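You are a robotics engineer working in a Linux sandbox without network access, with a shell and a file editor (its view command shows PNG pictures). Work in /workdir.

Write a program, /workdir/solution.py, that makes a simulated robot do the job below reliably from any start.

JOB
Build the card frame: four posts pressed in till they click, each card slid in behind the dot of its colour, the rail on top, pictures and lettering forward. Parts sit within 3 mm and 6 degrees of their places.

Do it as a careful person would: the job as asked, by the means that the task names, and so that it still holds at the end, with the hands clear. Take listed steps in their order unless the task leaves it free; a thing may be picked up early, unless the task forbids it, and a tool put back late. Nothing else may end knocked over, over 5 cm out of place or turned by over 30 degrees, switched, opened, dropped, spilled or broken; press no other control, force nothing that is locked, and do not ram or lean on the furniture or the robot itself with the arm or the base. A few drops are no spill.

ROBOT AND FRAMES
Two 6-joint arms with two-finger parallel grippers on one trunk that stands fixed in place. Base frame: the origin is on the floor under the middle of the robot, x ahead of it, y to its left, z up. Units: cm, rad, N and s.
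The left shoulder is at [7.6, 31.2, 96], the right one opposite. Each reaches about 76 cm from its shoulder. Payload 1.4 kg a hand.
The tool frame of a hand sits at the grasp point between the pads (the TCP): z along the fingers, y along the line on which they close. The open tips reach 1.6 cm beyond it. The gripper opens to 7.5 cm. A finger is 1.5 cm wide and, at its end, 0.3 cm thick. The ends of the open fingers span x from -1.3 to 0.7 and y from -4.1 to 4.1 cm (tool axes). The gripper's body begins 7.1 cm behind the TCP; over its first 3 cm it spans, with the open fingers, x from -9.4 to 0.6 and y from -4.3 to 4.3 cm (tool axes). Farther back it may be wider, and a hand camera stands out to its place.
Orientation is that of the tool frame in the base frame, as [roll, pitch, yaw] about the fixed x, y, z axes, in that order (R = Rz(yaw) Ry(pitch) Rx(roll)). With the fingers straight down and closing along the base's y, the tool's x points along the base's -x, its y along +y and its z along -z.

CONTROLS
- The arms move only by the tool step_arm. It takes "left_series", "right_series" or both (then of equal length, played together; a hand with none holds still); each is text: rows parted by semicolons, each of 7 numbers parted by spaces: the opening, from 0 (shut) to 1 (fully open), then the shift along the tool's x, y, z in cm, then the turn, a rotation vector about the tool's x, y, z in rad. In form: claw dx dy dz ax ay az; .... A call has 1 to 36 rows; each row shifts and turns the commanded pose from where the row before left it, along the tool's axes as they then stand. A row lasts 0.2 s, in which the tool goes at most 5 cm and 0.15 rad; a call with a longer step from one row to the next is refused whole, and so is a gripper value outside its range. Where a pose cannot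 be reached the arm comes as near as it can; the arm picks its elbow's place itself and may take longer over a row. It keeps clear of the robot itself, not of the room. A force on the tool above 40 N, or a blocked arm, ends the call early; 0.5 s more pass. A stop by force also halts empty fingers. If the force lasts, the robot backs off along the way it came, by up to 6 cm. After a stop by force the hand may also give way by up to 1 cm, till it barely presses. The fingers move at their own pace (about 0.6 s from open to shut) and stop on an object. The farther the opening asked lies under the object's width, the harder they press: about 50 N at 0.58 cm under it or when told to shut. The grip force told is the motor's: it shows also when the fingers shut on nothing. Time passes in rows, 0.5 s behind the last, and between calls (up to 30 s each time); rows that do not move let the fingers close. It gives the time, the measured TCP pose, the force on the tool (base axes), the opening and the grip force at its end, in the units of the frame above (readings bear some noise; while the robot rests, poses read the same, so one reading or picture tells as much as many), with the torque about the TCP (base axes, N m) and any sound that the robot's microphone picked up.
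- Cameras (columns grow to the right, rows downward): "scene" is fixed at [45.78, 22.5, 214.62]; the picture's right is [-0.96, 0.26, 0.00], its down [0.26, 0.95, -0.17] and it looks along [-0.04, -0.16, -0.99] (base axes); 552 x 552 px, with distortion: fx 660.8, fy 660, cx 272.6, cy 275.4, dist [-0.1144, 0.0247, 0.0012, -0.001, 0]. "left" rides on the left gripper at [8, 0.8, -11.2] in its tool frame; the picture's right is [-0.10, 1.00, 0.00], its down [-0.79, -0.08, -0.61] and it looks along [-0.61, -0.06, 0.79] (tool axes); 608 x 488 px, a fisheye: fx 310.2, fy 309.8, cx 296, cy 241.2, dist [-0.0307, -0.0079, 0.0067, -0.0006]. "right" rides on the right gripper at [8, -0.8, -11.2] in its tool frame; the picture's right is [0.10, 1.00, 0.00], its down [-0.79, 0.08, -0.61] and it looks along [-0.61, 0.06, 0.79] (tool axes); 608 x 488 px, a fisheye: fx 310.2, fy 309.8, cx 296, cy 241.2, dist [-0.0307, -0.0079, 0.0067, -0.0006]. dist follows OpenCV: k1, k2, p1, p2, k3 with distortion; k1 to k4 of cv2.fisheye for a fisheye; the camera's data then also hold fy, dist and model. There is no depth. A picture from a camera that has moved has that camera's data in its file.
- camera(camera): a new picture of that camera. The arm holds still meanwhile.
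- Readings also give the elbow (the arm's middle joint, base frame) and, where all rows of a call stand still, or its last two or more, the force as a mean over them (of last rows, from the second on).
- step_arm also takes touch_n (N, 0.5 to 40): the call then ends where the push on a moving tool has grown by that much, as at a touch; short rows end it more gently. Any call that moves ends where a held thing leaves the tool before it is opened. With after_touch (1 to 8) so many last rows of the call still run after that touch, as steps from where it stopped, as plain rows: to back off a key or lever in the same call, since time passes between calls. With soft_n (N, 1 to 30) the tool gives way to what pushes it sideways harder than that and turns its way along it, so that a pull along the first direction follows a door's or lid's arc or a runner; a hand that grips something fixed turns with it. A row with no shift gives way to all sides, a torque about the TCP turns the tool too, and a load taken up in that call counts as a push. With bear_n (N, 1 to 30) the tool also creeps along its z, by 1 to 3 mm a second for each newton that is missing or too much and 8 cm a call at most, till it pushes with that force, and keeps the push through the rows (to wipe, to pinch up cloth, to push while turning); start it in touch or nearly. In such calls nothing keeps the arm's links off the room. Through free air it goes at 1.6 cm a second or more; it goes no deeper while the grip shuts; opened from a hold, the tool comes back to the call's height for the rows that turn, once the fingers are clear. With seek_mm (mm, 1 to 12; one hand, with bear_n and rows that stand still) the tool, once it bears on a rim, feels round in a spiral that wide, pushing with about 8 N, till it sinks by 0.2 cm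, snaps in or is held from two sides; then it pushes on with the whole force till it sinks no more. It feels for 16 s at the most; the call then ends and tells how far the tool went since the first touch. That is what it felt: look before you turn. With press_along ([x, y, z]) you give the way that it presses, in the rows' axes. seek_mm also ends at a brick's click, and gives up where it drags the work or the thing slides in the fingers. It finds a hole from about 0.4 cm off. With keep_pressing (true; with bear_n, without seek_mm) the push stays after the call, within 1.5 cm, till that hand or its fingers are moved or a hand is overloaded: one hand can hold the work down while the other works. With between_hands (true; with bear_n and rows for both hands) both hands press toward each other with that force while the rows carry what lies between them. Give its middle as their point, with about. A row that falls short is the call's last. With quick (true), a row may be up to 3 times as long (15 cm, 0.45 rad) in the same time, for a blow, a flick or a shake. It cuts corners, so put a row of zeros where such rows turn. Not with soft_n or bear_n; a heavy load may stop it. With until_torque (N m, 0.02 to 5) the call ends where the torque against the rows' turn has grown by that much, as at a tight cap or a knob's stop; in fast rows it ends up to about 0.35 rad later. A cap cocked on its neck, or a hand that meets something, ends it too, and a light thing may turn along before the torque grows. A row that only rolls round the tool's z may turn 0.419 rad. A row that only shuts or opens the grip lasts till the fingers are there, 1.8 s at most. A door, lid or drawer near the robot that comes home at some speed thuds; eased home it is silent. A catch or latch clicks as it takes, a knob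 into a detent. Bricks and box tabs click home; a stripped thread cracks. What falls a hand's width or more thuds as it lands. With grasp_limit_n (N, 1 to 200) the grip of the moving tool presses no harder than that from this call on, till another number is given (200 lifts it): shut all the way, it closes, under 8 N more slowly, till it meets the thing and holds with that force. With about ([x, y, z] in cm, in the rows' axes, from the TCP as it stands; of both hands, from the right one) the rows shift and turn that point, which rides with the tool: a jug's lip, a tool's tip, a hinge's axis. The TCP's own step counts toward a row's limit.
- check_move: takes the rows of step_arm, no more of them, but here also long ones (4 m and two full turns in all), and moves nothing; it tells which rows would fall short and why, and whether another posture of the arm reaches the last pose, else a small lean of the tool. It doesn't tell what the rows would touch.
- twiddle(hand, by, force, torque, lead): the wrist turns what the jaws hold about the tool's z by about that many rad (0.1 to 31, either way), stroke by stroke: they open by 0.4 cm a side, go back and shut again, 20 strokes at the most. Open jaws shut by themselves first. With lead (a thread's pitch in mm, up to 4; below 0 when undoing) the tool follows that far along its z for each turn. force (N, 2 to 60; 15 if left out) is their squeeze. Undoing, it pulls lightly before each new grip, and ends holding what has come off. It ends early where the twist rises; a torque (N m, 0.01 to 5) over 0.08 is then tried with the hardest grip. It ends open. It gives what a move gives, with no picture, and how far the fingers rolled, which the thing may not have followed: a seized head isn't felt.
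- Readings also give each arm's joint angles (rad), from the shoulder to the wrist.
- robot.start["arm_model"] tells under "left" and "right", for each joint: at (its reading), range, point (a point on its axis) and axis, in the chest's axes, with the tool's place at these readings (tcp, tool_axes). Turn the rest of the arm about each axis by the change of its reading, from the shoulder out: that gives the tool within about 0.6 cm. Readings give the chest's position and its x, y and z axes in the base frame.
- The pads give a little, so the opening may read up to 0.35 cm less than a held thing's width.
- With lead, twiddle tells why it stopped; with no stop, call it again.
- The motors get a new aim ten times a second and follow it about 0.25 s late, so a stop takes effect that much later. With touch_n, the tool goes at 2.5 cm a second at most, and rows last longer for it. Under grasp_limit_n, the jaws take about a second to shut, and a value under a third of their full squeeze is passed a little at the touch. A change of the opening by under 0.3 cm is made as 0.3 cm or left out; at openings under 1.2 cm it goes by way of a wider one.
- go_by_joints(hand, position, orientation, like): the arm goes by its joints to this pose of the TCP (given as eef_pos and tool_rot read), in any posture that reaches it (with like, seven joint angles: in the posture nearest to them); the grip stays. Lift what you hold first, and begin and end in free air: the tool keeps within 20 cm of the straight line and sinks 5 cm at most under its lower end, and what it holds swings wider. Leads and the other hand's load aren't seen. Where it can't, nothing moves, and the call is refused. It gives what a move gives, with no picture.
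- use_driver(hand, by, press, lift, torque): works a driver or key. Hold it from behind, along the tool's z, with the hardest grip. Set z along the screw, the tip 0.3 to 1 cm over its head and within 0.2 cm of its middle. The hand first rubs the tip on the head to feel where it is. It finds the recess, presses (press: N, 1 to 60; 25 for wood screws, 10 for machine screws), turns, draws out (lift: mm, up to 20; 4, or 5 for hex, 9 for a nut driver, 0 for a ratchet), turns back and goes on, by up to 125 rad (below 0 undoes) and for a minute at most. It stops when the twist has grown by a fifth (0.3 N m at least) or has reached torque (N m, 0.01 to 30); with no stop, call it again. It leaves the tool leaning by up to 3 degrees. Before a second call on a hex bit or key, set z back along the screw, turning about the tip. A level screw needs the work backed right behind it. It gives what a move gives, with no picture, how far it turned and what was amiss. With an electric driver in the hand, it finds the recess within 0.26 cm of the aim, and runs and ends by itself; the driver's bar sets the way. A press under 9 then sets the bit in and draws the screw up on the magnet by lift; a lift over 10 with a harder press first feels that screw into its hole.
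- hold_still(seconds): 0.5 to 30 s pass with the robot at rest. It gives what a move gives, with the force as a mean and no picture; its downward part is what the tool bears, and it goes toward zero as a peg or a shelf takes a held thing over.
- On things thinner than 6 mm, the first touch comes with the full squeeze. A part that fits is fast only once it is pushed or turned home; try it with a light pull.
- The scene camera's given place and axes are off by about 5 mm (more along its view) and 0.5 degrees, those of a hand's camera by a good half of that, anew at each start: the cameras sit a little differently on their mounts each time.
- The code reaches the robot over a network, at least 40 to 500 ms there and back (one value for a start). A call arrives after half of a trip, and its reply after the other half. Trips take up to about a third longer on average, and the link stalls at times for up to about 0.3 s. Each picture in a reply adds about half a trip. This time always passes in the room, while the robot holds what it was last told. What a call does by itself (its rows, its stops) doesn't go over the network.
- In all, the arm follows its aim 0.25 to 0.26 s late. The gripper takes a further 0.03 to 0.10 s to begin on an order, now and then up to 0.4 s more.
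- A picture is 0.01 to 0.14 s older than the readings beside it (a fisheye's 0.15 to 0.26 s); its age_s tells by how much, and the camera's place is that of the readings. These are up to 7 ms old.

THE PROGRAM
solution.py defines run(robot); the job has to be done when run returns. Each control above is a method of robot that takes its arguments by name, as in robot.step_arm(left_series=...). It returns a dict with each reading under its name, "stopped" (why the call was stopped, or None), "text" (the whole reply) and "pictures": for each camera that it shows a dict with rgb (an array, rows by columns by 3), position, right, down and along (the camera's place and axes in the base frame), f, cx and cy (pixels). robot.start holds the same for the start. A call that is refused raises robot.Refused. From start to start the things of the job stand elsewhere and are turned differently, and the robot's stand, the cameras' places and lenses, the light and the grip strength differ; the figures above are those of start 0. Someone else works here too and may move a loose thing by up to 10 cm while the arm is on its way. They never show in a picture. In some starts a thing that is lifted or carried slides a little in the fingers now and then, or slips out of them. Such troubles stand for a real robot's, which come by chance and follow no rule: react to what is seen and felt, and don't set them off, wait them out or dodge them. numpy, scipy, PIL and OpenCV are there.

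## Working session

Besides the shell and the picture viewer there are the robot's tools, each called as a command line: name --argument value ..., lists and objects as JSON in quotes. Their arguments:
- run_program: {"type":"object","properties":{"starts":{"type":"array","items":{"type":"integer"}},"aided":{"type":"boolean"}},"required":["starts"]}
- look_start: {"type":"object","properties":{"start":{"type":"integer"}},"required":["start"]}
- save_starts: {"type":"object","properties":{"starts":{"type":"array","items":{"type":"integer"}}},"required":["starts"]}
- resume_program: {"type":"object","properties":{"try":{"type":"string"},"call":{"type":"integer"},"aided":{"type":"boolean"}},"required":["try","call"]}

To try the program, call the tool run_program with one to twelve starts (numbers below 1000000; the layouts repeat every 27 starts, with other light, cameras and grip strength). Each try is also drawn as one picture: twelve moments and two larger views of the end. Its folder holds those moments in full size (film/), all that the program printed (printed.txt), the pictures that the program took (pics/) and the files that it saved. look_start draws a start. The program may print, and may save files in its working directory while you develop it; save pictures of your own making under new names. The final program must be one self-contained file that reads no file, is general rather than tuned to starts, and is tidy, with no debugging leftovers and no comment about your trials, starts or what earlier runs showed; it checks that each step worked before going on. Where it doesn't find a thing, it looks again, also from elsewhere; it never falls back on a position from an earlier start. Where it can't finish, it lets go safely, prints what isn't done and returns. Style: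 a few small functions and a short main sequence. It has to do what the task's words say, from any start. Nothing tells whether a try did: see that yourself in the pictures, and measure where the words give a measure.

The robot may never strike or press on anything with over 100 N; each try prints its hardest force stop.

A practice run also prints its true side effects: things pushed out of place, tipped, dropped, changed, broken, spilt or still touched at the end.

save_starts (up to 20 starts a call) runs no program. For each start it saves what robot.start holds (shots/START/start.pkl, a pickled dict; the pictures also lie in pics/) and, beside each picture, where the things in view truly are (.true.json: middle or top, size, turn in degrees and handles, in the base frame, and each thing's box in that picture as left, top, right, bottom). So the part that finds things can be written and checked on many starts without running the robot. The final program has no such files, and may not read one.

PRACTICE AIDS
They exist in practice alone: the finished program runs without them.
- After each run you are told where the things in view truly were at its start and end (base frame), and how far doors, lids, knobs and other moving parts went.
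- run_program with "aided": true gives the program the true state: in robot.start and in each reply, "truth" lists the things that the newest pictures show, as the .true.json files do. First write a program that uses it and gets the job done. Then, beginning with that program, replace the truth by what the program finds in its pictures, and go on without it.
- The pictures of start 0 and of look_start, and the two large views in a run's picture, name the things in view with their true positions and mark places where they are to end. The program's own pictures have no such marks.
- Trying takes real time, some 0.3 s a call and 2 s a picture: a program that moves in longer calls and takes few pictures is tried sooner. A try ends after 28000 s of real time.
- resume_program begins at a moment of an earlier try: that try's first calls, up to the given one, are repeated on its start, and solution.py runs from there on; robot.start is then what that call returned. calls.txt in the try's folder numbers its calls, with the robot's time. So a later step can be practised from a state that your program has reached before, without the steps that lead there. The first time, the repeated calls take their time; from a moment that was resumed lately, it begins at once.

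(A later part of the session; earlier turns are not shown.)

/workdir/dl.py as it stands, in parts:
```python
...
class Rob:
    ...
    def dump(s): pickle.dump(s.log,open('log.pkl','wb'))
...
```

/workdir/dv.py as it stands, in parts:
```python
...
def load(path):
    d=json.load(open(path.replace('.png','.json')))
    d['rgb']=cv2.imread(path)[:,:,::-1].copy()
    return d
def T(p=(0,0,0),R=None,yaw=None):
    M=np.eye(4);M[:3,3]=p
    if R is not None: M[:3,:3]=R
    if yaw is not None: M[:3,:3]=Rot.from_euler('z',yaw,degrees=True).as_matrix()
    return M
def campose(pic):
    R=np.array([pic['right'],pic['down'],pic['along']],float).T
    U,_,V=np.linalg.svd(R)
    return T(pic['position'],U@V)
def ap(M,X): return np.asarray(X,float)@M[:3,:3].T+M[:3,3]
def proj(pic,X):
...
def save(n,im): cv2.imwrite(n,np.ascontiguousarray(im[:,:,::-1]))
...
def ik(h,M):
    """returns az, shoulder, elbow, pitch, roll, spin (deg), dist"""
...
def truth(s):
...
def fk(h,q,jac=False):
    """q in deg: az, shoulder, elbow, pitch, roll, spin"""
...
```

View /workdir/v/a.png

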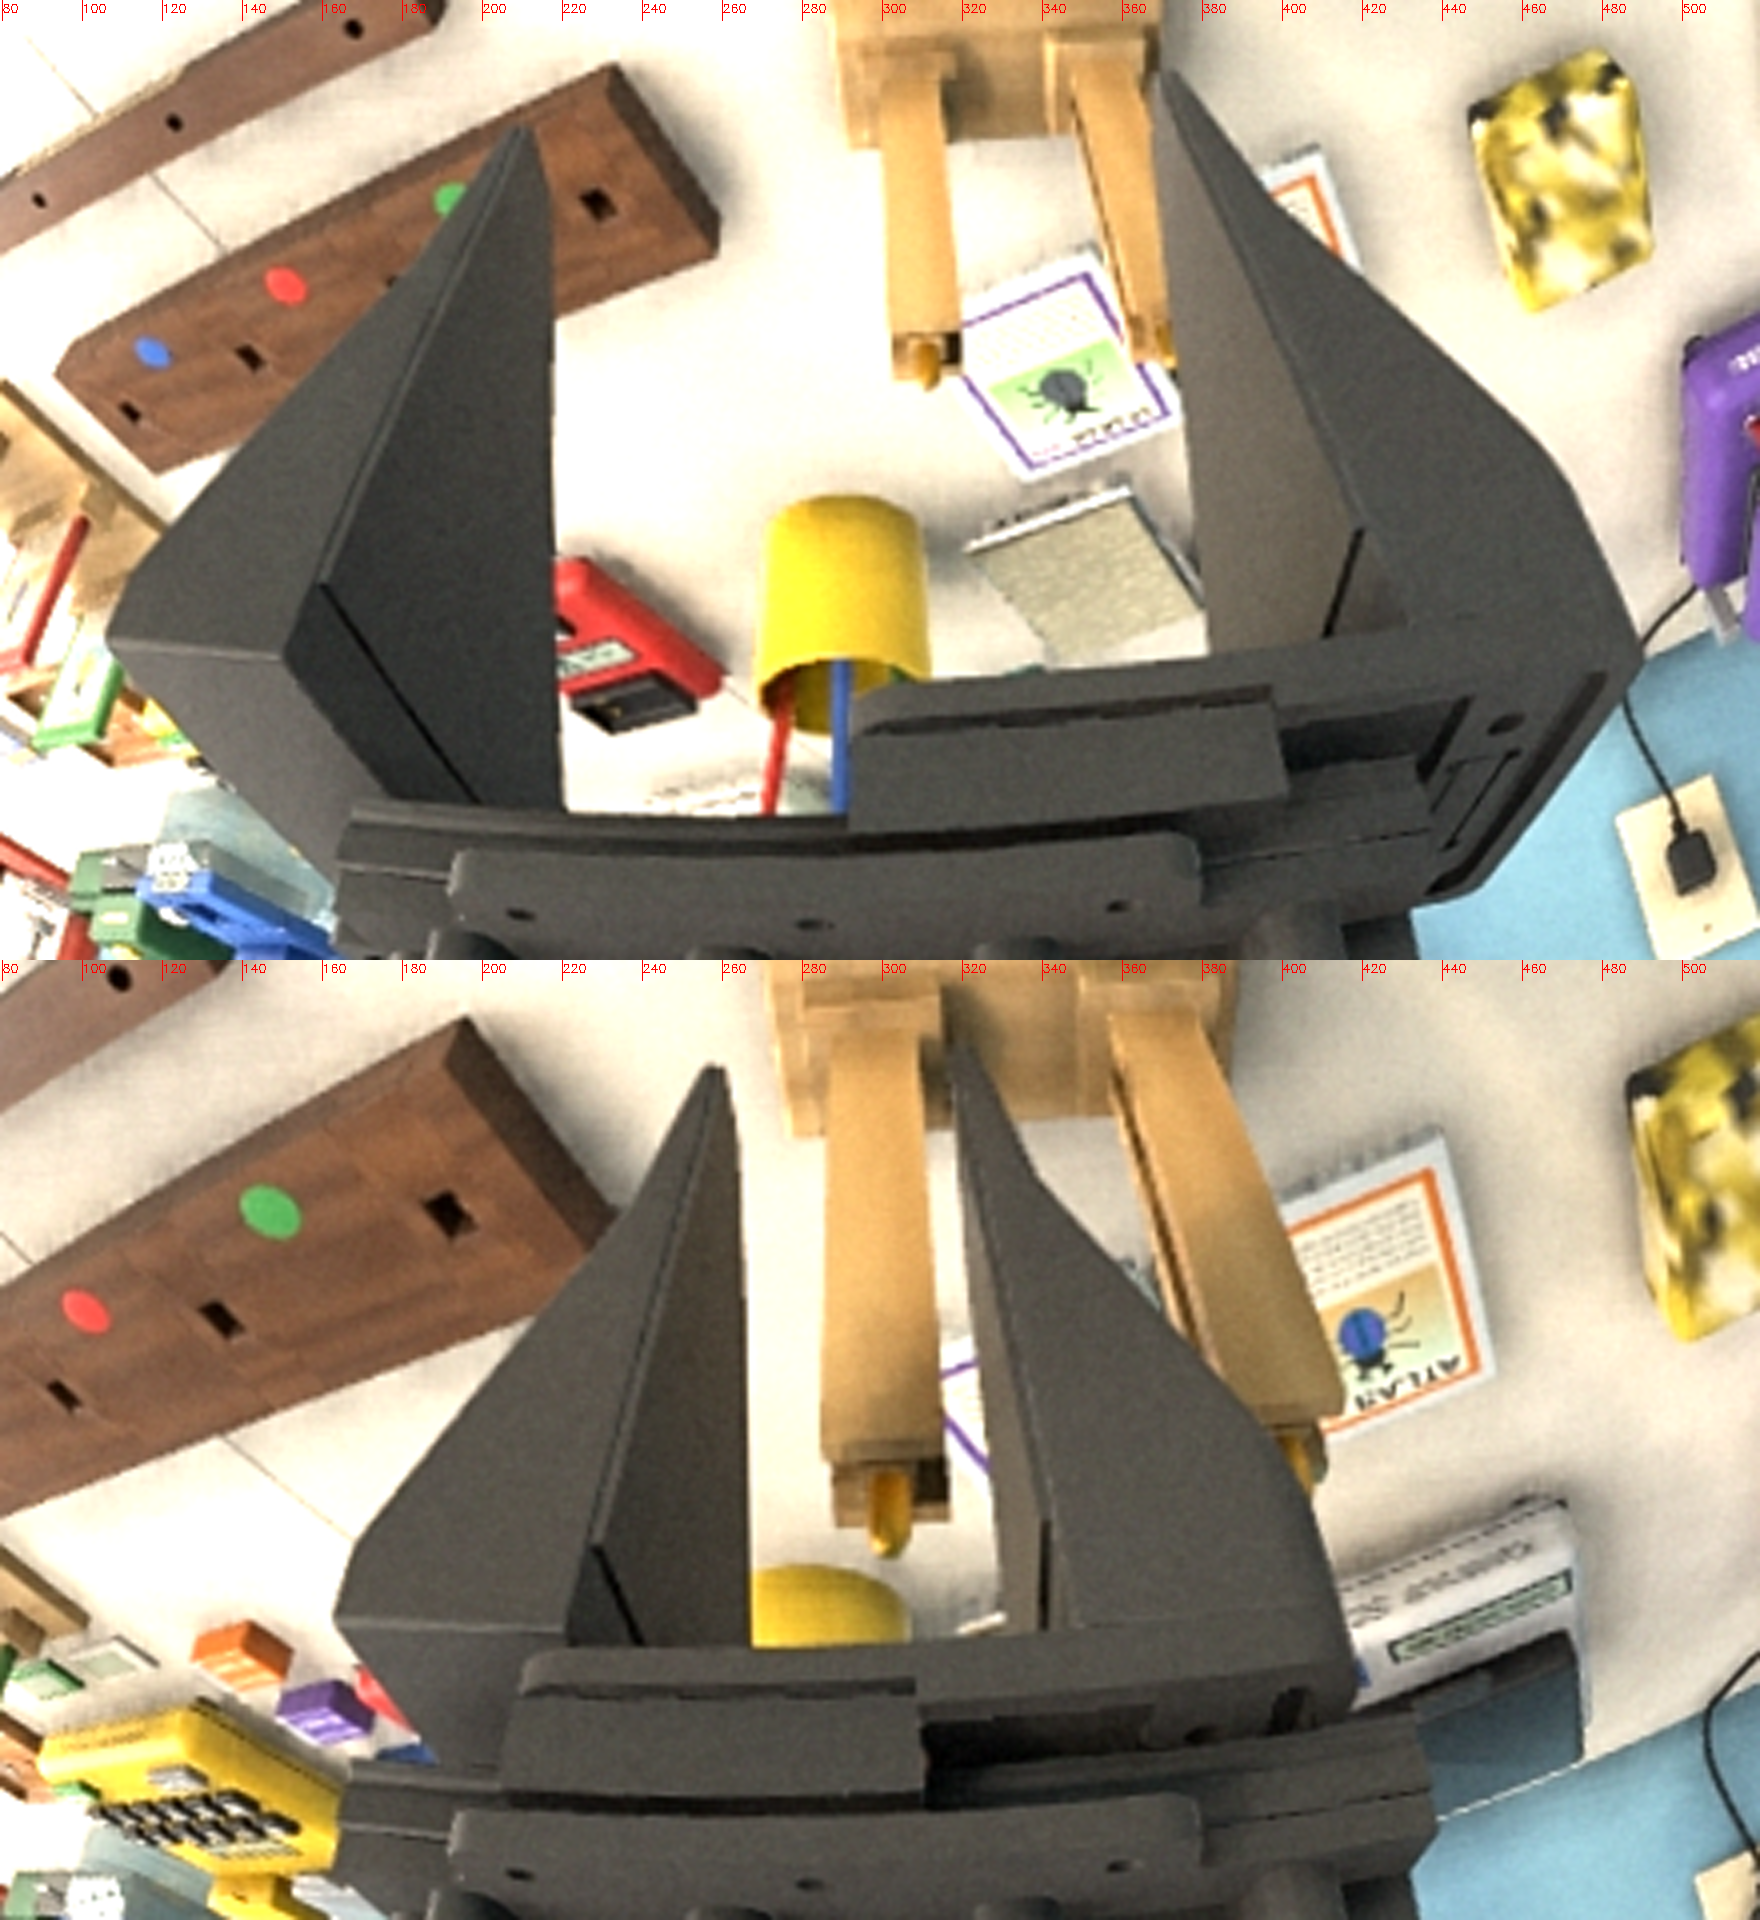

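```bash
cd /workdir; cat > t8.py <<'E'
from dv import *
from scipy.optimize import least_squares
L=[e['pic'] for e in pickle.load(open('runs/006_start1/log.pkl','rb')) if 'pic' in e]
p=L[0];r=p['r'];C=np.linalg.inv(T(r['left_eef_pos'],Rot.from_euler('xyz',r['left_tool_rot']).as_matrix()))@campose(p)
pts={'tip':[(520,127),(1168,70),(713,105),(958,72)],'kink':[(430,252),(1280,208),(635,228),(1040,218)],'shoulder':[(135,575),(1555,455),(355,585),(1290,470)],'corner':[(107,635),None,(334,657),None],'inner':[(284,657),(1408,625),(568,672),(1080,660)],'pad':[(322,583),(1362,528),(597,586),(1047,560)]}
for n,uv in pts.items():
    def f(v):
        o=[]
        for (u,s,w) in zip(uv,(-1,1,-1,1),(3.75,3.75,1.32,1.32)):
            if u is None: continue
            X=np.array([v[0],s*(w+v[1])+v[3],v[2]])
            o+=list(proj(p,ap(np.linalg.inv(C),X))-(np.array([80,180])+(np.array(u)+.5)/4-.5))
        return o+[v[3]*.3]
    r=least_squares(f,[0,0,0,0]);print(n,r.x,r.fun)
L=[e['pic'] for e in pickle.load(open('runs/005_start1/log.pkl','rb')) if 'pic' in e]
save('v/a.png',np.hstack([cv2.resize(np.clip(L[30]['rgb'][150:390,200:400]*1.8,0,255).astype(np.uint8),None,fx=4,fy=4,interpolation=cv2.INTER_CUBIC),cv2.resize(np.clip(L[3]['rgb'][270:390,220:320]*1.8,0,255).astype(np.uint8),None,fx=8,fy=8,interpolation=cv2.INTER_CUBIC)]))
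E
python3 t8.py
```

```text
tip [ 0.822  0.114  1.264 -0.194] [-0.456 -1.175 -0.34  -0.624  0.239 -0.648  0.471  2.384 -0.058]
kink [ 0.63   0.742 -1.099 -0.137] [-0.994  1.879 -1.294 -3.543  1.293  3.557  0.827 -1.752 -0.041]
shoulder [ 0.569  2.535 -5.126 -0.364] [ 0.683 -6.529  0.829  3.334 -0.163 -7.262  0.858  8.993 -0.109]
corner [ 0.633  2.748 -6.201  0.   ] [-0.056  0.536  0.026 -0.485  0.   ]
inner [ 0.709  0.505 -6.392 -0.199] [-0.102  2.403 -0.371 -2.62  -0.066  1.44  -0.137 -0.949 -0.06 ]
pad [ 0.747  0.371 -5.561 -0.21 ] [-0.182 -0.05  -0.179 -0.172  0.145 -0.307  0.181  0.509 -0.063]
```

View /workdir/v/a.png

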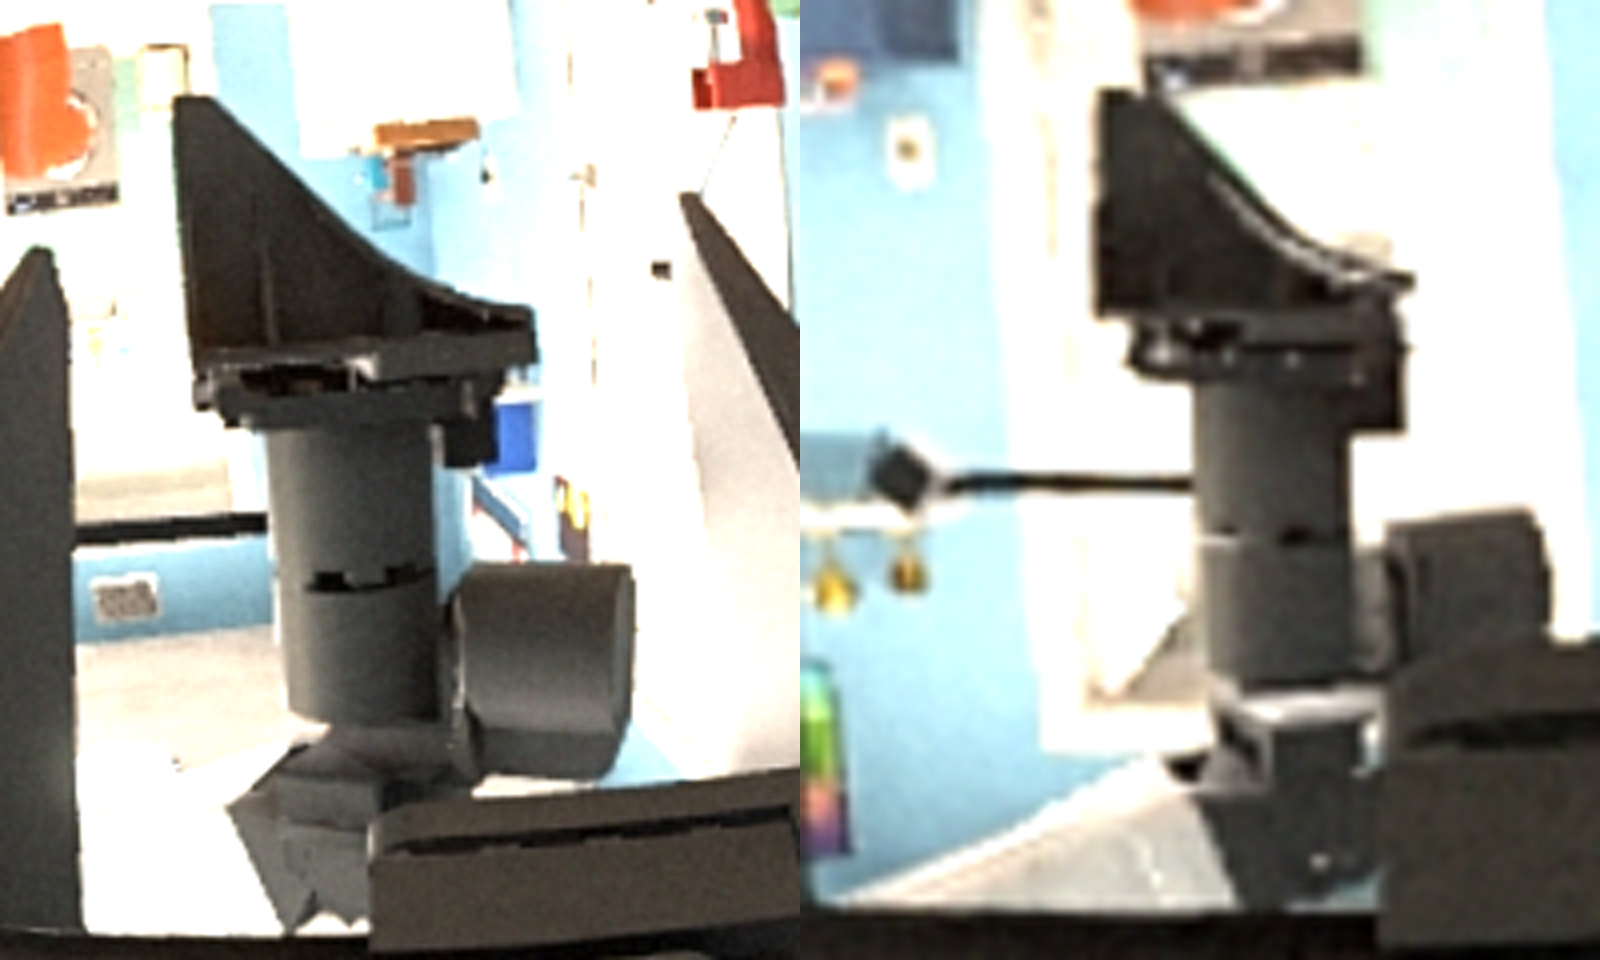

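```bash
cd /workdir; cat > geo.py <<'E'
import itertools

import cv2
import numpy as np
from scipy.spatial import ConvexHull
from scipy.spatial.transform import Rotation

# ---------------------------------------------------------------- poses

def pose(at=(0, 0, 0), turn=(0, 0, 0)):
    """A 4x4 pose from a position (cm) and a rotation vector (degrees)."""
    m = np.eye(4)
    m[:3, :3] = Rotation.from_rotvec(np.array(turn, float), degrees=True).as_matrix()
    m[:3, 3] = at
    return m


def vector(m):
    """The inverse of pose(): position and rotation vector in one array."""
    return np.r_[m[:3, 3], Rotation.from_matrix(m[:3, :3]).as_rotvec(degrees=True)]


def inverse(m):
    return np.linalg.inv(m)


def moved(m, points):
    return np.asarray(points, float) @ m[:3, :3].T + m[:3, 3]


def unit(v):
    return v / (np.linalg.norm(v, axis=-1, keepdims=True) + 1e-12)


def dot(a, b):
    return (a * b).sum(-1)


# ---------------------------------------------------------------- shapes

TABLE = 75.0
DARK, WOOD, RED, GREEN, BLUE, GREY, BRASS, HOLE, UNKNOWN = range(9)


class Solid:
    """A convex piece: its face planes, and points along its edges with the faces that meet there."""

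    def __init__(self, corners, stuff, spacing=0.3):
        self.corners, self.stuff = np.array(corners, float), stuff
        hull = ConvexHull(self.corners)
        planes = np.unique(hull.equations.round(5) + 0.0, axis=0)
        self.planes = planes[np.arange(12) % len(planes)]
        on = abs(self.corners @ planes[:, :3].T + planes[:, 3]) < 1e-3
        edges = []
        for i, j in itertools.combinations(range(len(planes)), 2):
            ends = self.corners[on[:, i] & on[:, j]]
            if len(ends) == 2 and spacing:
                length = np.linalg.norm(ends[1] - ends[0])
                for s in np.linspace(0, 1, int(length / spacing) + 2)[1:-1]:
                    edges.append([ends[0] + s * (ends[1] - ends[0]), planes[i, :3], planes[j, :3]])
        self.edges = np.array(edges).reshape(-1, 3, 3)


def box(x, y, z, stuff, spacing=0.3):
    spans = [s if np.ndim(s) else (-s, s) for s in (x, y, z)]
    return Solid(list(itertools.product(*spans)), stuff, spacing)


def disc(at, radius, stuff):
    """Points round a flat mark that faces up: place, face normal, outward direction; and its stuff."""
    a = np.linspace(0, 2 * np.pi, int(radius * 30), endpoint=False)
    out = np.c_[np.cos(a), np.sin(a), 0 * a]
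    return np.stack([at + radius * out, 0 * out + (0, 0, 1), out], 1), stuff


class Thing:
    """A rigid thing in a tree of things. `slack` tells how far its pose may be off (cm, degrees)."""

    def __init__(self, name, parent, local, slack, solids=(), marks=()):
        self.name, self.parent, self.local = name, parent, local
        self.slack, self.solids, self.marks = np.array(slack, float), list(solids), list(marks)

    @property
    def world(self):
        return self.local if self.parent is None else self.parent.world @ self.local

    @world.setter
    def world(self, m):
        self.local = m if self.parent is None else inverse(self.parent.world) @ m

    def line(self):
        return [self] + (self.parent.line() if self.parent else [])

    def attach(self, parent, slack):
        world = self.world
        self.parent, self.slack = parent, np.array(slack, float)
        self.world = world


# ---------------------------------------------------------------- pictures

class View:
    """A picture together with the thing that stands for its camera."""

    def __init__(self, picture, camera):
        self.data, self.camera = picture, camera
        self.rgb = np.asarray(picture["rgb"])[:, :, :3].astype(np.float32)
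        self.f = picture["f"]

    def pixels(self, points):
        x, y, z = np.moveaxis(points, -1, 0)
        k = self.data["dist"]
        if self.data["model"] == "fisheye":
            r = np.hypot(x, y) + 1e-9
            t = np.minimum(np.arctan2(r, z), 1.3)
            s = t * np.polyval([k[3], k[2], k[1], k[0], 1], t * t) / r
            u, v = x * s, y * s
        else:
            x, y = x / z, y / z
            r2 = np.minimum(x * x + y * y, 1)
            s = np.polyval([k[4], k[1], k[0], 1], r2)
            u = x * s + 2 * k[2] * x * y + k[3] * (r2 + 2 * x * x)
            v = y * s + 2 * k[3] * x * y + k[2] * (r2 + 2 * y * y)
        return np.stack([self.f * u + self.data["cx"], self.data["fy"] * v + self.data["cy"]], -1)

    def shows(self, points, margin=6):
        uv = self.pixels(points)
        inside = (uv > margin).all(-1) & (uv < np.array(self.rgb.shape[1::-1]) - margin).all(-1)
        return inside & (unit(points)[..., 2] > 0.53)

    def read(self, image, points):
        uv = self.pixels(points).astype(np.float32)
        flat = uv.reshape(-1, uv.shape[-2], 2)
        out = cv2.remap(image, flat, None, cv2.INTER_LINEAR, borderMode=cv2.BORDER_REPLICATE)
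        return out.reshape(uv.shape[:-1] + image.shape[2:])


def cast(solids, rays):
    """Distance to, and index of, the first of these (solid, pose) that each ray from the origin meets."""
    depth, first = np.full(len(rays), np.inf), np.full(len(rays), -1)
    for i, (solid, m) in enumerate(solids):
        normals = solid.planes[:, :3] @ m[:3, :3].T
        slope = rays @ normals.T + 1e-12
        t = (normals @ m[:3, 3] - solid.planes[:, 3]) / slope
        near = np.where(slope < 0, t, 0).max(1)
        hit = (near < np.where(slope > 0, t, np.inf).min(1)) & (near < depth)
        depth[hit], first[hit] = near[hit], i
    return depth, first


def outline(view, things):
    """The visible outline points of the things, in the camera's frame."""
    eye = inverse(view.camera.world)
    rows, solids = [], []
    for n, thing in enumerate(things):
        m = eye @ thing.world
        solids += [(s, m) for s in thing.solids]
        for k, (edges, stuff) in enumerate([(s.edges, s.stuff) for s in thing.solids] + thing.marks):
            p, a, b = moved(m, edges[:, 0]), edges[:, 1] @ m[:3, :3].T, edges[:, 2] @ m[:3, :3].T
            ray = unit(p)
            mark = k >= len(thing.solids)
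            keep = dot(a, ray) < -0.25 if mark else dot(a, ray) * dot(b, ray) < 0
            along = unit(np.cross(a, b))
            out = unit(np.cross(along, ray))
            out *= np.sign(dot(out, b if mark else a + b))[:, None]
            keep &= view.shows(p) & (abs(dot(along, ray)) < 0.97)
            rows.append(np.c_[p, out, edges[:, 0], np.tile([n, stuff, mark], (len(p), 1))][keep])
    rows = np.vstack(rows)
    p, out, stuff, mark = rows[:, :3], rows[:, 3:6], rows[:, 10].astype(int), rows[:, 11] > 0
    stuffs = np.array([s.stuff for s, _ in solids] + [UNKNOWN])
    far = np.linalg.norm(p, axis=1)
    front, _ = cast(solids, unit(p))
    _, inner = cast(solids, unit(unit(p) - 2.0 / view.f * out))
    beyond, outer = cast(solids, unit(unit(p) + 2.5 / view.f * out))
    keep = (front > far - 0.1) & (mark | (stuffs[inner] == stuff)) & (stuffs[outer] != stuff)
    keep &= (beyond > far - 0.7) | (stuffs[outer] == UNKNOWN)
    return dict(point=p[keep], out=out[keep], local=rows[keep, 6:9], thing=rows[keep, 9].astype(int),
                stuff=stuff[keep], behind=stuffs[outer][keep])
E
cat > mod.py <<'E'
from geo import *
PITCH=8.4; BASE_TOP=2.2; POST_H=10.4
FLAT=(0.3,0.3,0,0,0,1.0); FIXED=(0,)*6
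def base(m):
    return Thing('base',None,m,FLAT,[box(15,3.5,(0,2.2),DARK)],[disc((x,-2.2,2.2),.8,c) for x,c in zip((-8.4,0,8.4),(GREEN,RED,BLUE))])
def rail(m):
    return Thing('rail',None,m,FLAT,[box(15,1.2,(0,1.7),DARK)],[disc((x,0,1.7),.33,HOLE) for x in (-12.6,-4.2,4.2,12.6)])
def pin():
    a=np.arange(6)*np.pi/3
    return Solid([(.3*np.cos(t),.3*np.sin(t),z) for t in a for z in (POST_H,POST_H+1)],BRASS,0)
def post(parent,m):
    return Thing('post',parent,m,(0.03,0.03,0.03,.3,.3,1),[box(.85,(.45,1),(0,POST_H),WOOD),box(.85,(-1,-.45),(0,POST_H),WOOD),box(.4,.45,(0,POST_H),WOOD),box(.4,.6,(-1.1,0),WOOD,0),pin()])
def pholder(m):
    return Thing('pholder',None,m,FLAT,[box(5,7.5,(0,.8),WOOD)]+[box((x-1.35,x+1.35),(y-1.55,y+1.55),(.8,2.2),WOOD) for x in (-2.8,2.8) for y in (-5,5)])
SLOTS=[(1.2,6),(-1.2,0),(1.2,-6)]
def cholder(m):
    return Thing('cholder',None,m,FLAT,[box(5.8,7.8,(0,1),WOOD)]+[box((x-4.3,x+4.3),(y-1,y+1),(1,2.6),WOOD) for x,y in SLOTS])
def card(parent,m,c):
    return Thing('card',parent,m,(0.03,0.03,0.01,.5,.1,.3),[box(3.7,.35,(0,10.2),c)])
def finger(side):
    P=[(.65,0,1.6),(-.35,0,1.6),(.65,.3,1.6),(-.35,.3,1.6),(.65,0,-1.1),(-2.8,0,-1.1),(.65,.75,-1.1),(-2.8,.75,-1.1)]
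    Q=[(.65,0,-1.1),(-2.8,0,-1.1),(.65,.75,-1.1),(-2.8,.75,-1.1),(.65,.45,-6.2),(-8,.45,-6.2),(.65,3,-6.2),(-8,3,-6.2)]
    return [Solid(np.array(P)*(1,side,1),GREY,.2),Solid(np.array(Q)*(1,side,1),GREY,0)]
def scene(t):
    b=t['frame base'][0];r=t['frame rail'][0];c=t['card holder'][0]
    P=lambda c,y:pose((c[0],c[1],75),(0,0,y))
    B=base(P(b['centre'],b['yaw']));R=rail(P(r['centre'],r['yaw']));C=cholder(P(c['centre'],c['yaw']))
    H=pholder(P(np.mean([p['centre'] for p in t['grooved post']],0),t['grooved post'][0]['yaw']))
    return [B,R,H,C]+[post(H,pose((x,y,2.2))) for x in (-2.8,2.8) for y in (-5,5)]+[card(C,pose((x,y,1)),k) for (x,y),k in zip(SLOTS,(GREEN,RED,BLUE))]
def hand(M,w):
    H=Thing('hand',None,M,(1,1,1,4,4,4),[box((-9.4,.7),4.3,(-10,-6.2),GREY,0)])
    return [H]+[Thing('finger',H,pose((0,s*w/2,0)),FIXED,finger(s)) for s in (-1,1)]
E
cat > fit0.py <<'E'
from mod import *
import dv, pickle
def measure(view,o,reach):
    s=np.arange(-reach-3,reach+3.01,.5)
    ray=unit(o['point']);side=np.cross(ray,o['out'])
    prof=sum(view.read(view.rgb,ray[:,None]+(s[None,:,None]*o['out'][:,None]+k*side[:,None])/view.f) for k in (-1.5,0,1.5))/3
    g=np.zeros(prof.shape[:2]);L=np.sqrt(prof)*16
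    g[:,2:-2]=np.linalg.norm(L[:,4:]-L[:,:-4],axis=2)
    w=g*np.exp(-.5*(s/reach)**2);w[:,:6]=0;w[:,-6:]=0
    i=w.argmax(1);n=np.arange(len(i))
    gg=np.stack([g[n,i+k] for k in range(-3,4)],1);gg=np.maximum(gg-.5*gg.max(1,keepdims=True),0)
    off=s[i]+.5*(gg*np.arange(-3,4)).sum(1)/(gg.sum(1)+1e-9)
    o['off']=off;o['g']=g[n,i];o['cin']=prof[n,i-6];o['cout']=prof[n,i+6]
    o['w']=np.clip((g[n,i]-8)/20,0,1)
def fit(views,things,reaches=(20,12,8,5,3,3),free=None):
    nodes=[t for t in dict.fromkeys(sum([t.line() for t in things+[v.camera for v in views]],[])) if t.slack.any() and (free is None or t in free)]
    prior=[t.local.copy() for t in nodes]
    for reach in reaches:
        Js=[];rs=[];ws=[];O=[]
        for v in views:
            o=outline(v,things);measure(v,o,reach);O.append(o)
            C=v.camera.world;X=moved(C,o['point']);n=o['out']@C[:3,:3].T*(v.f/np.linalg.norm(o['point'],axis=1))[:,None]
            J=np.zeros((len(X),len(nodes),6))
            for k,t in enumerate(nodes):
                sg=np.array([t in u.line() for u in things],float)[o['thing']]-(t in v.camera.line())
                W=t.world
                J[:,k]=sg[:,None]*np.c_[n@W[:3,:3],np.radians(np.cross(X-W[:3,3],n)@W[:3,:3])]
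            Js.append(J.reshape(len(X),-1));rs.append(o['off']);ws.append(o['w'])
        J,r,w=np.vstack(Js),np.concatenate(rs),np.concatenate(ws)
        sl=np.concatenate([t.slack for t in nodes]);e=np.concatenate([vector(inverse(p)@t.local) for p,t in zip(prior,nodes)])
        J=J*sl;e=e/np.maximum(sl,1e-9)*(sl>0);x=np.zeros(len(sl))
        for c in np.geomspace(reach,max(reach/5,.5),8):
            u=w/(1+((r-J@x)/c)**2)**2/max(c,.5)**2/10
            x=np.linalg.solve(J.T@(J*u[:,None])+np.eye(len(x)),J.T@(u*r)-e)
        for t,d in zip(nodes,(x*sl).reshape(-1,6)): t.local=t.local@pose(d[:3],d[3:])
    O=[outline(v,things) for v in views]
    for v,o in zip(views,O): measure(v,o,3)
    return O
def draw(view,o,k=2):
    im=cv2.resize(view.rgb.astype(np.uint8),None,fx=k,fy=k,interpolation=cv2.INTER_CUBIC)
    uv=(view.pixels(o['point'])+.5)*k-.5
    for p,d,w in zip(uv,o['off'],o['w']):
        cv2.circle(im,(int(p[0]*16),int(p[1]*16)),16,(0,0,255) if w<.3 else (0,255,0) if abs(d)<1 else (255,0,0),-1,shift=4)
    return im
def setup(p,things):
    h=p['cam'];r=p['r'];M=dv.T(r[h+'_eef_pos'],Rotation.from_euler('xyz',r[h+'_tool_rot']).as_matrix())
    H=hand(M,r[h+'_grip_width']);cam=Thing('cam',H[0],inverse(M)@dv.campose(p),FIXED)
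    return View(p,cam),H,M
E
cat > t9.py <<'E'
from fit0 import *
L=[e['pic'] for run in ('005','006') for e in pickle.load(open(f'runs/{run}_start1/log.pkl','rb')) if 'pic' in e and e['pic']['cam']!='scene']
things=scene(dv.truth(1));ims=[];dq={'left':np.zeros(6),'right':np.zeros(6)}
out=[]
for i,p in enumerate(L):
    v,H,M=setup(p,things);h=p['cam']
    q=dv.ik(h,M)[:6];H[0].local=dv.fk(h,q+dq[h])
    for t in H[1:]: t.solids=[Solid(s.corners,GREY,0) for s in t.solids]
    o=fit([v],things+H,(30,20,12,8,5,3,3),free=[H[0]])[0]
    good=((abs(o['off'])<1)&(o['w']>.3)).mean()
    d=dv.ik(h,H[0].world)[:6]-q
    if good>.5: dq[h]=d
    print(i,h,'%.2f'%good,len(o['w']),q.round(0),'dq',d.round(2),vector(inverse(M)@H[0].world).round(2))
    ims.append(draw(v,o,1));out.append((H[0].world,good))
pickle.dump(out,open('fit5.pkl','wb'))
for j in (0,12,24): dv.save(f'v/f{j}.png',np.vstack([np.hstack(ims[i:i+3]) for i in range(j,j+12,3)]))
E
time python3 t9.py
```

```text
0 left 0.85 1135 [  0.  15.  -1. -15.  -0.  -0.] dq [ 0.58 -0.51  0.41 -0.77 -0.05  0.2 ] [-0.14  0.28 -0.05  0.04 -0.88 -0.78]
1 left 0.87 1276 [  1.  28. -13. -16.  -0. -26.] dq [ 0.16 -0.19  0.22 -0.68 -0.14  0.37] [-0.14  0.11  0.02 -0.16 -0.64 -0.52]
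2 left 0.89 529 [ -1.  24.  -5. -19.  -0. -68.] dq [-0.04 -0.4   0.27 -0.71  0.23  0.87] [-0.03  0.12 -0.12 -0.86 -0.1  -0.83]
3 left 0.84 1009 [  13.   30.  -13.   -5.  -43. -108.] dq [-0.15 -0.16  0.12 -0.86 -0.    0.4 ] [-0.03  0.25  0.02 -0.52  0.2   0.32]
4 left 0.94 670 [-21.  30. -17. -13.  -1. -70.] dq [-0.19  0.05  0.07 -0.71  0.24  0.83] [-0.15  0.18  0.06 -0.63  0.01 -0.64]
5 left 0.85 874 [-22.  29.  -7. -33. -27. -65.] dq [ 0.12 -0.18  0.54 -0.91  0.36  0.57] [ 0.16  0.17  0.04 -0.65  0.12 -0.43]
6 left 0.80 621 [-27.  30.   1. -61. -42. -51.] dq [ 0.01 -0.76  1.66 -1.91  0.66  0.75] [ 0.21  0.01 -0.03 -1.    0.04 -0.08]
7 left 0.71 530 [-31.  34.   7. -84. -47. -40.] dq [-0.   -0.77  1.68 -1.69  0.88  0.44] [ 0.21 -0.04 -0.16 -1.02  0.15  0.14]
8 left 0.79 643 [-27.  28.   1. -50.  -6. -17.] dq [-0.09  0.05 -0.11 -0.17  0.46  0.35] [-0.1   0.08  0.01 -0.48 -0.08 -0.24]
9 left 0.76 1029 [-28.  39. -11. -29.  -0.  27.] dq [ 0.27 -0.37  1.05 -1.18  0.05  0.09] [-0.1   0.17  0.22  0.18 -0.47 -0.36]
10 left 0.82 1035 [-31.  20.  -2. -35.  10.  30.] dq [ 0.63 -0.35  0.74 -0.84 -0.25 -0.12] [-0.16  0.31  0.15  0.22 -0.26 -0.54]
11 left 0.94 722 [-18.  27. -17. -10.   0.  58.] dq [ 0.18 -1.75  2.69 -2.07  0.26 -0.01] [-0.05  0.28  0.11  0.82 -0.83 -0.18]
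12 left 0.92 494 [ -6.  18.  -3. -14.   0.  85.] dq [ 0.38 -1.21  1.42 -0.98 -0.08  0.01] [-0.19  0.2  -0.07  0.77  0.03 -0.39]
13 left 0.85 1148 [ -0.   3.  14. -17.   0.   1.] dq [ 0.47 -0.21  0.07 -0.56 -0.14  0.01] [-0.2   0.16 -0.01  0.14 -0.7  -0.48]
14 right 0.87 1186 [ 16.  18.  -5. -14.   0. -16.] dq [ 0.54 -1.58  2.05 -2.37 -0.42 -1.44] [-0.04  0.3   0.12 -0.16 -1.94  0.9 ]
15 right 0.68 909 [ 18.  32. -15. -16.   0.  26.] dq [ 0.24 -1.66  2.99 -3.25 -0.28 -1.11] [-0.15  0.1   0.31  1.08 -1.62  0.87]
16 right 0.72 680 [ 21.  28.  -6. -21.   0.  68.] dq [ 0.88 -1.34  2.17 -2.47 -0.86 -1.67] [-0.36  0.12  0.06  1.86  0.15  0.79]
17 right 0.77 1106 [  8.  28.  -8. -25.  29.  80.] dq [ 0.89 -2.74  3.93 -4.11 -0.75 -1.43] [-0.4   0.2   0.12  2.22  0.26 -0.75]
18 right 0.85 821 [ 28.  31. -23. -24.  27.  58.] dq [ 1.38 -3.75  6.09 -5.72 -1.5  -2.14] [-0.47  0.56  0.25  2.66 -0.43 -0.52]
19 right 0.85 489 [ 36.  36. -23. -49.  37.  41.] dq [ 1.24 -1.45  1.7  -2.28 -2.03 -1.17] [-0.72  0.33  0.16  1.65  0.03 -0.83]
20 right 0.91 644 [ 44.  64. -58. -21.  15.  45.] dq [ 1.07 -3.74  8.07 -6.49 -1.6  -1.71] [-0.44  0.31  0.46  2.22 -0.44  0.19]
21 right 0.73 614 [ 42.  59. -45. -14.   0.   4.] dq [ 1.02 -2.74  6.34 -5.83 -0.7  -1.65] [-0.25  0.72  0.67  0.79 -2.2   0.63]
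22 right 0.71 935 [ 40.  52. -26. -24.   0. -39.] dq [ 0.66 -0.38  1.77 -2.68 -0.18 -1.06] [ 0.07  0.6   0.55 -0.69 -1.11  0.39]
23 right 0.77 1005 [ 40.  20.  -1. -38. -15. -38.] dq [ 0.59 -0.44  0.84 -1.67 -0.41 -1.35] [-0.06  0.55  0.01 -0.7  -1.2   1.15]
24 right 0.70 602 [ 23.  40. -34.  -7.  -1. -67.] dq [ 0.64 -1.15  2.53 -2.8  -0.42 -1.15] [ 0.25  0.43  0.32 -1.17 -0.92  0.52]
25 right 0.77 597 [  8.  28.  -6. -22.  19. -92.] dq [ 0.47 -2.95  4.72 -4.5  -0.47 -0.66] [ 0.11 -0.34  0.26 -2.44 -0.34 -0.68]
26 right 0.45 372 [  1.  17.   9. -26.   0. -91.] dq [ 0.14 -3.11  2.71 -0.29  0.32 -0.58] [ 0.15 -1.03 -0.57 -0.68  0.34  0.43]
27 right 0.79 1140 [ 28.  11.   5. -16.   0. -28.] dq [ 0.78 -1.06  1.48 -2.18 -0.38 -1.66] [-0.06  0.48  0.22 -0.53 -1.72  0.88]
28 right 0.79 1139 [ 27.  11.   5. -16.   0. -28.] dq [ 0.77 -0.83  1.18 -1.99 -0.33 -1.69] [-0.11  0.51  0.2  -0.51 -1.58  0.92]
29 left 0.89 1189 [-29.  12.  -3.  -9.  -0.  29.] dq [ 0.75 -0.26  0.53 -0.95  0.02 -0.2 ] [-0.37  0.25  0.14  0.31 -0.61 -0.55]
30 left 0.89 543 [-14. -15.  36. -57. -51. -47.] dq [ 0.87  0.41 -0.75  1.02 -0.53 -0.55] [-0.01  0.27 -0.31 -0.08 -0.1  -0.42]
31 right 0.73 811 [ 41.  57. -27. -31.   0. -41.] dq [ 0.3  -0.76  2.49 -3.27 -0.17 -0.93] [-0.03  0.35  0.52 -0.9  -1.26  0.62]
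32 right 0.66 740 [ 40.  80. -70.  -4.   2. -39.] dq [ 0.82 -2.24  6.52 -5.31  0.33 -0.54] [ 0.21  0.83  0.95 -0.83 -0.62 -0.31]
33 right 0.70 1259 [ 41.  43. -39.  -3.   1. -41.] dq [ 0.55 -0.55  1.94 -2.66 -0.04 -1.19] [-0.07  0.65  0.51 -0.81 -0.97  0.63]
34 left 0.87 1126 [  2.  14.   0. -15.  -0. -27.] dq [ 0.42 -0.1  -0.25 -0.34 -0.08  0.39] [-0.12  0.25 -0.12 -0.25 -0.65 -0.81]
35 left 0.87 1253 [ -1.  29.  -8. -20.  -0. -24.] dq [ 0.48 -0.15  0.24 -0.72 -0.16  0.29] [-0.06  0.29  0.05 -0.11 -0.64 -0.77]
36 left 0.87 1245 [ -1.  30.   0. -31.  -0. -24.] dq [ 0.39 -0.26  0.39 -0.84 -0.16  0.28] [-0.07  0.23  0.05 -0.15 -0.71 -0.67]
37 left 0.88 1113 [ -1.  33.   4. -37.  -0. -24.] dq [ 0.45 -0.22  0.42 -0.92 -0.21  0.21] [-0.06  0.25  0.08 -0.1  -0.74 -0.66]
38 left 0.79 795 [-36.  36.  14. -62.   8.  35.] dq [ 0.13 -0.53  1.36 -1.49  0.54  0.41] [-0.01  0.25  0.13 -0.11 -0.85 -0.64]
39 left 0.62 708 [-34.  43.   2. -54.   8.  30.] dq [-0.2  -0.78  1.78 -1.37  0.35  0.32] [ 0.33  0.1   0.06 -0.07 -0.5  -0.18]
40 left 0.45 1233 [-32.  20.  -7. -26.   8.  31.] dq [ 0.74  1.1   0.03 -1.28 -0.84 -0.41] [-0.4  -0.05  0.8   0.62  0.31 -0.32]
real	0m16.691s
user	0m16.262s
sys	0m0.493s
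```

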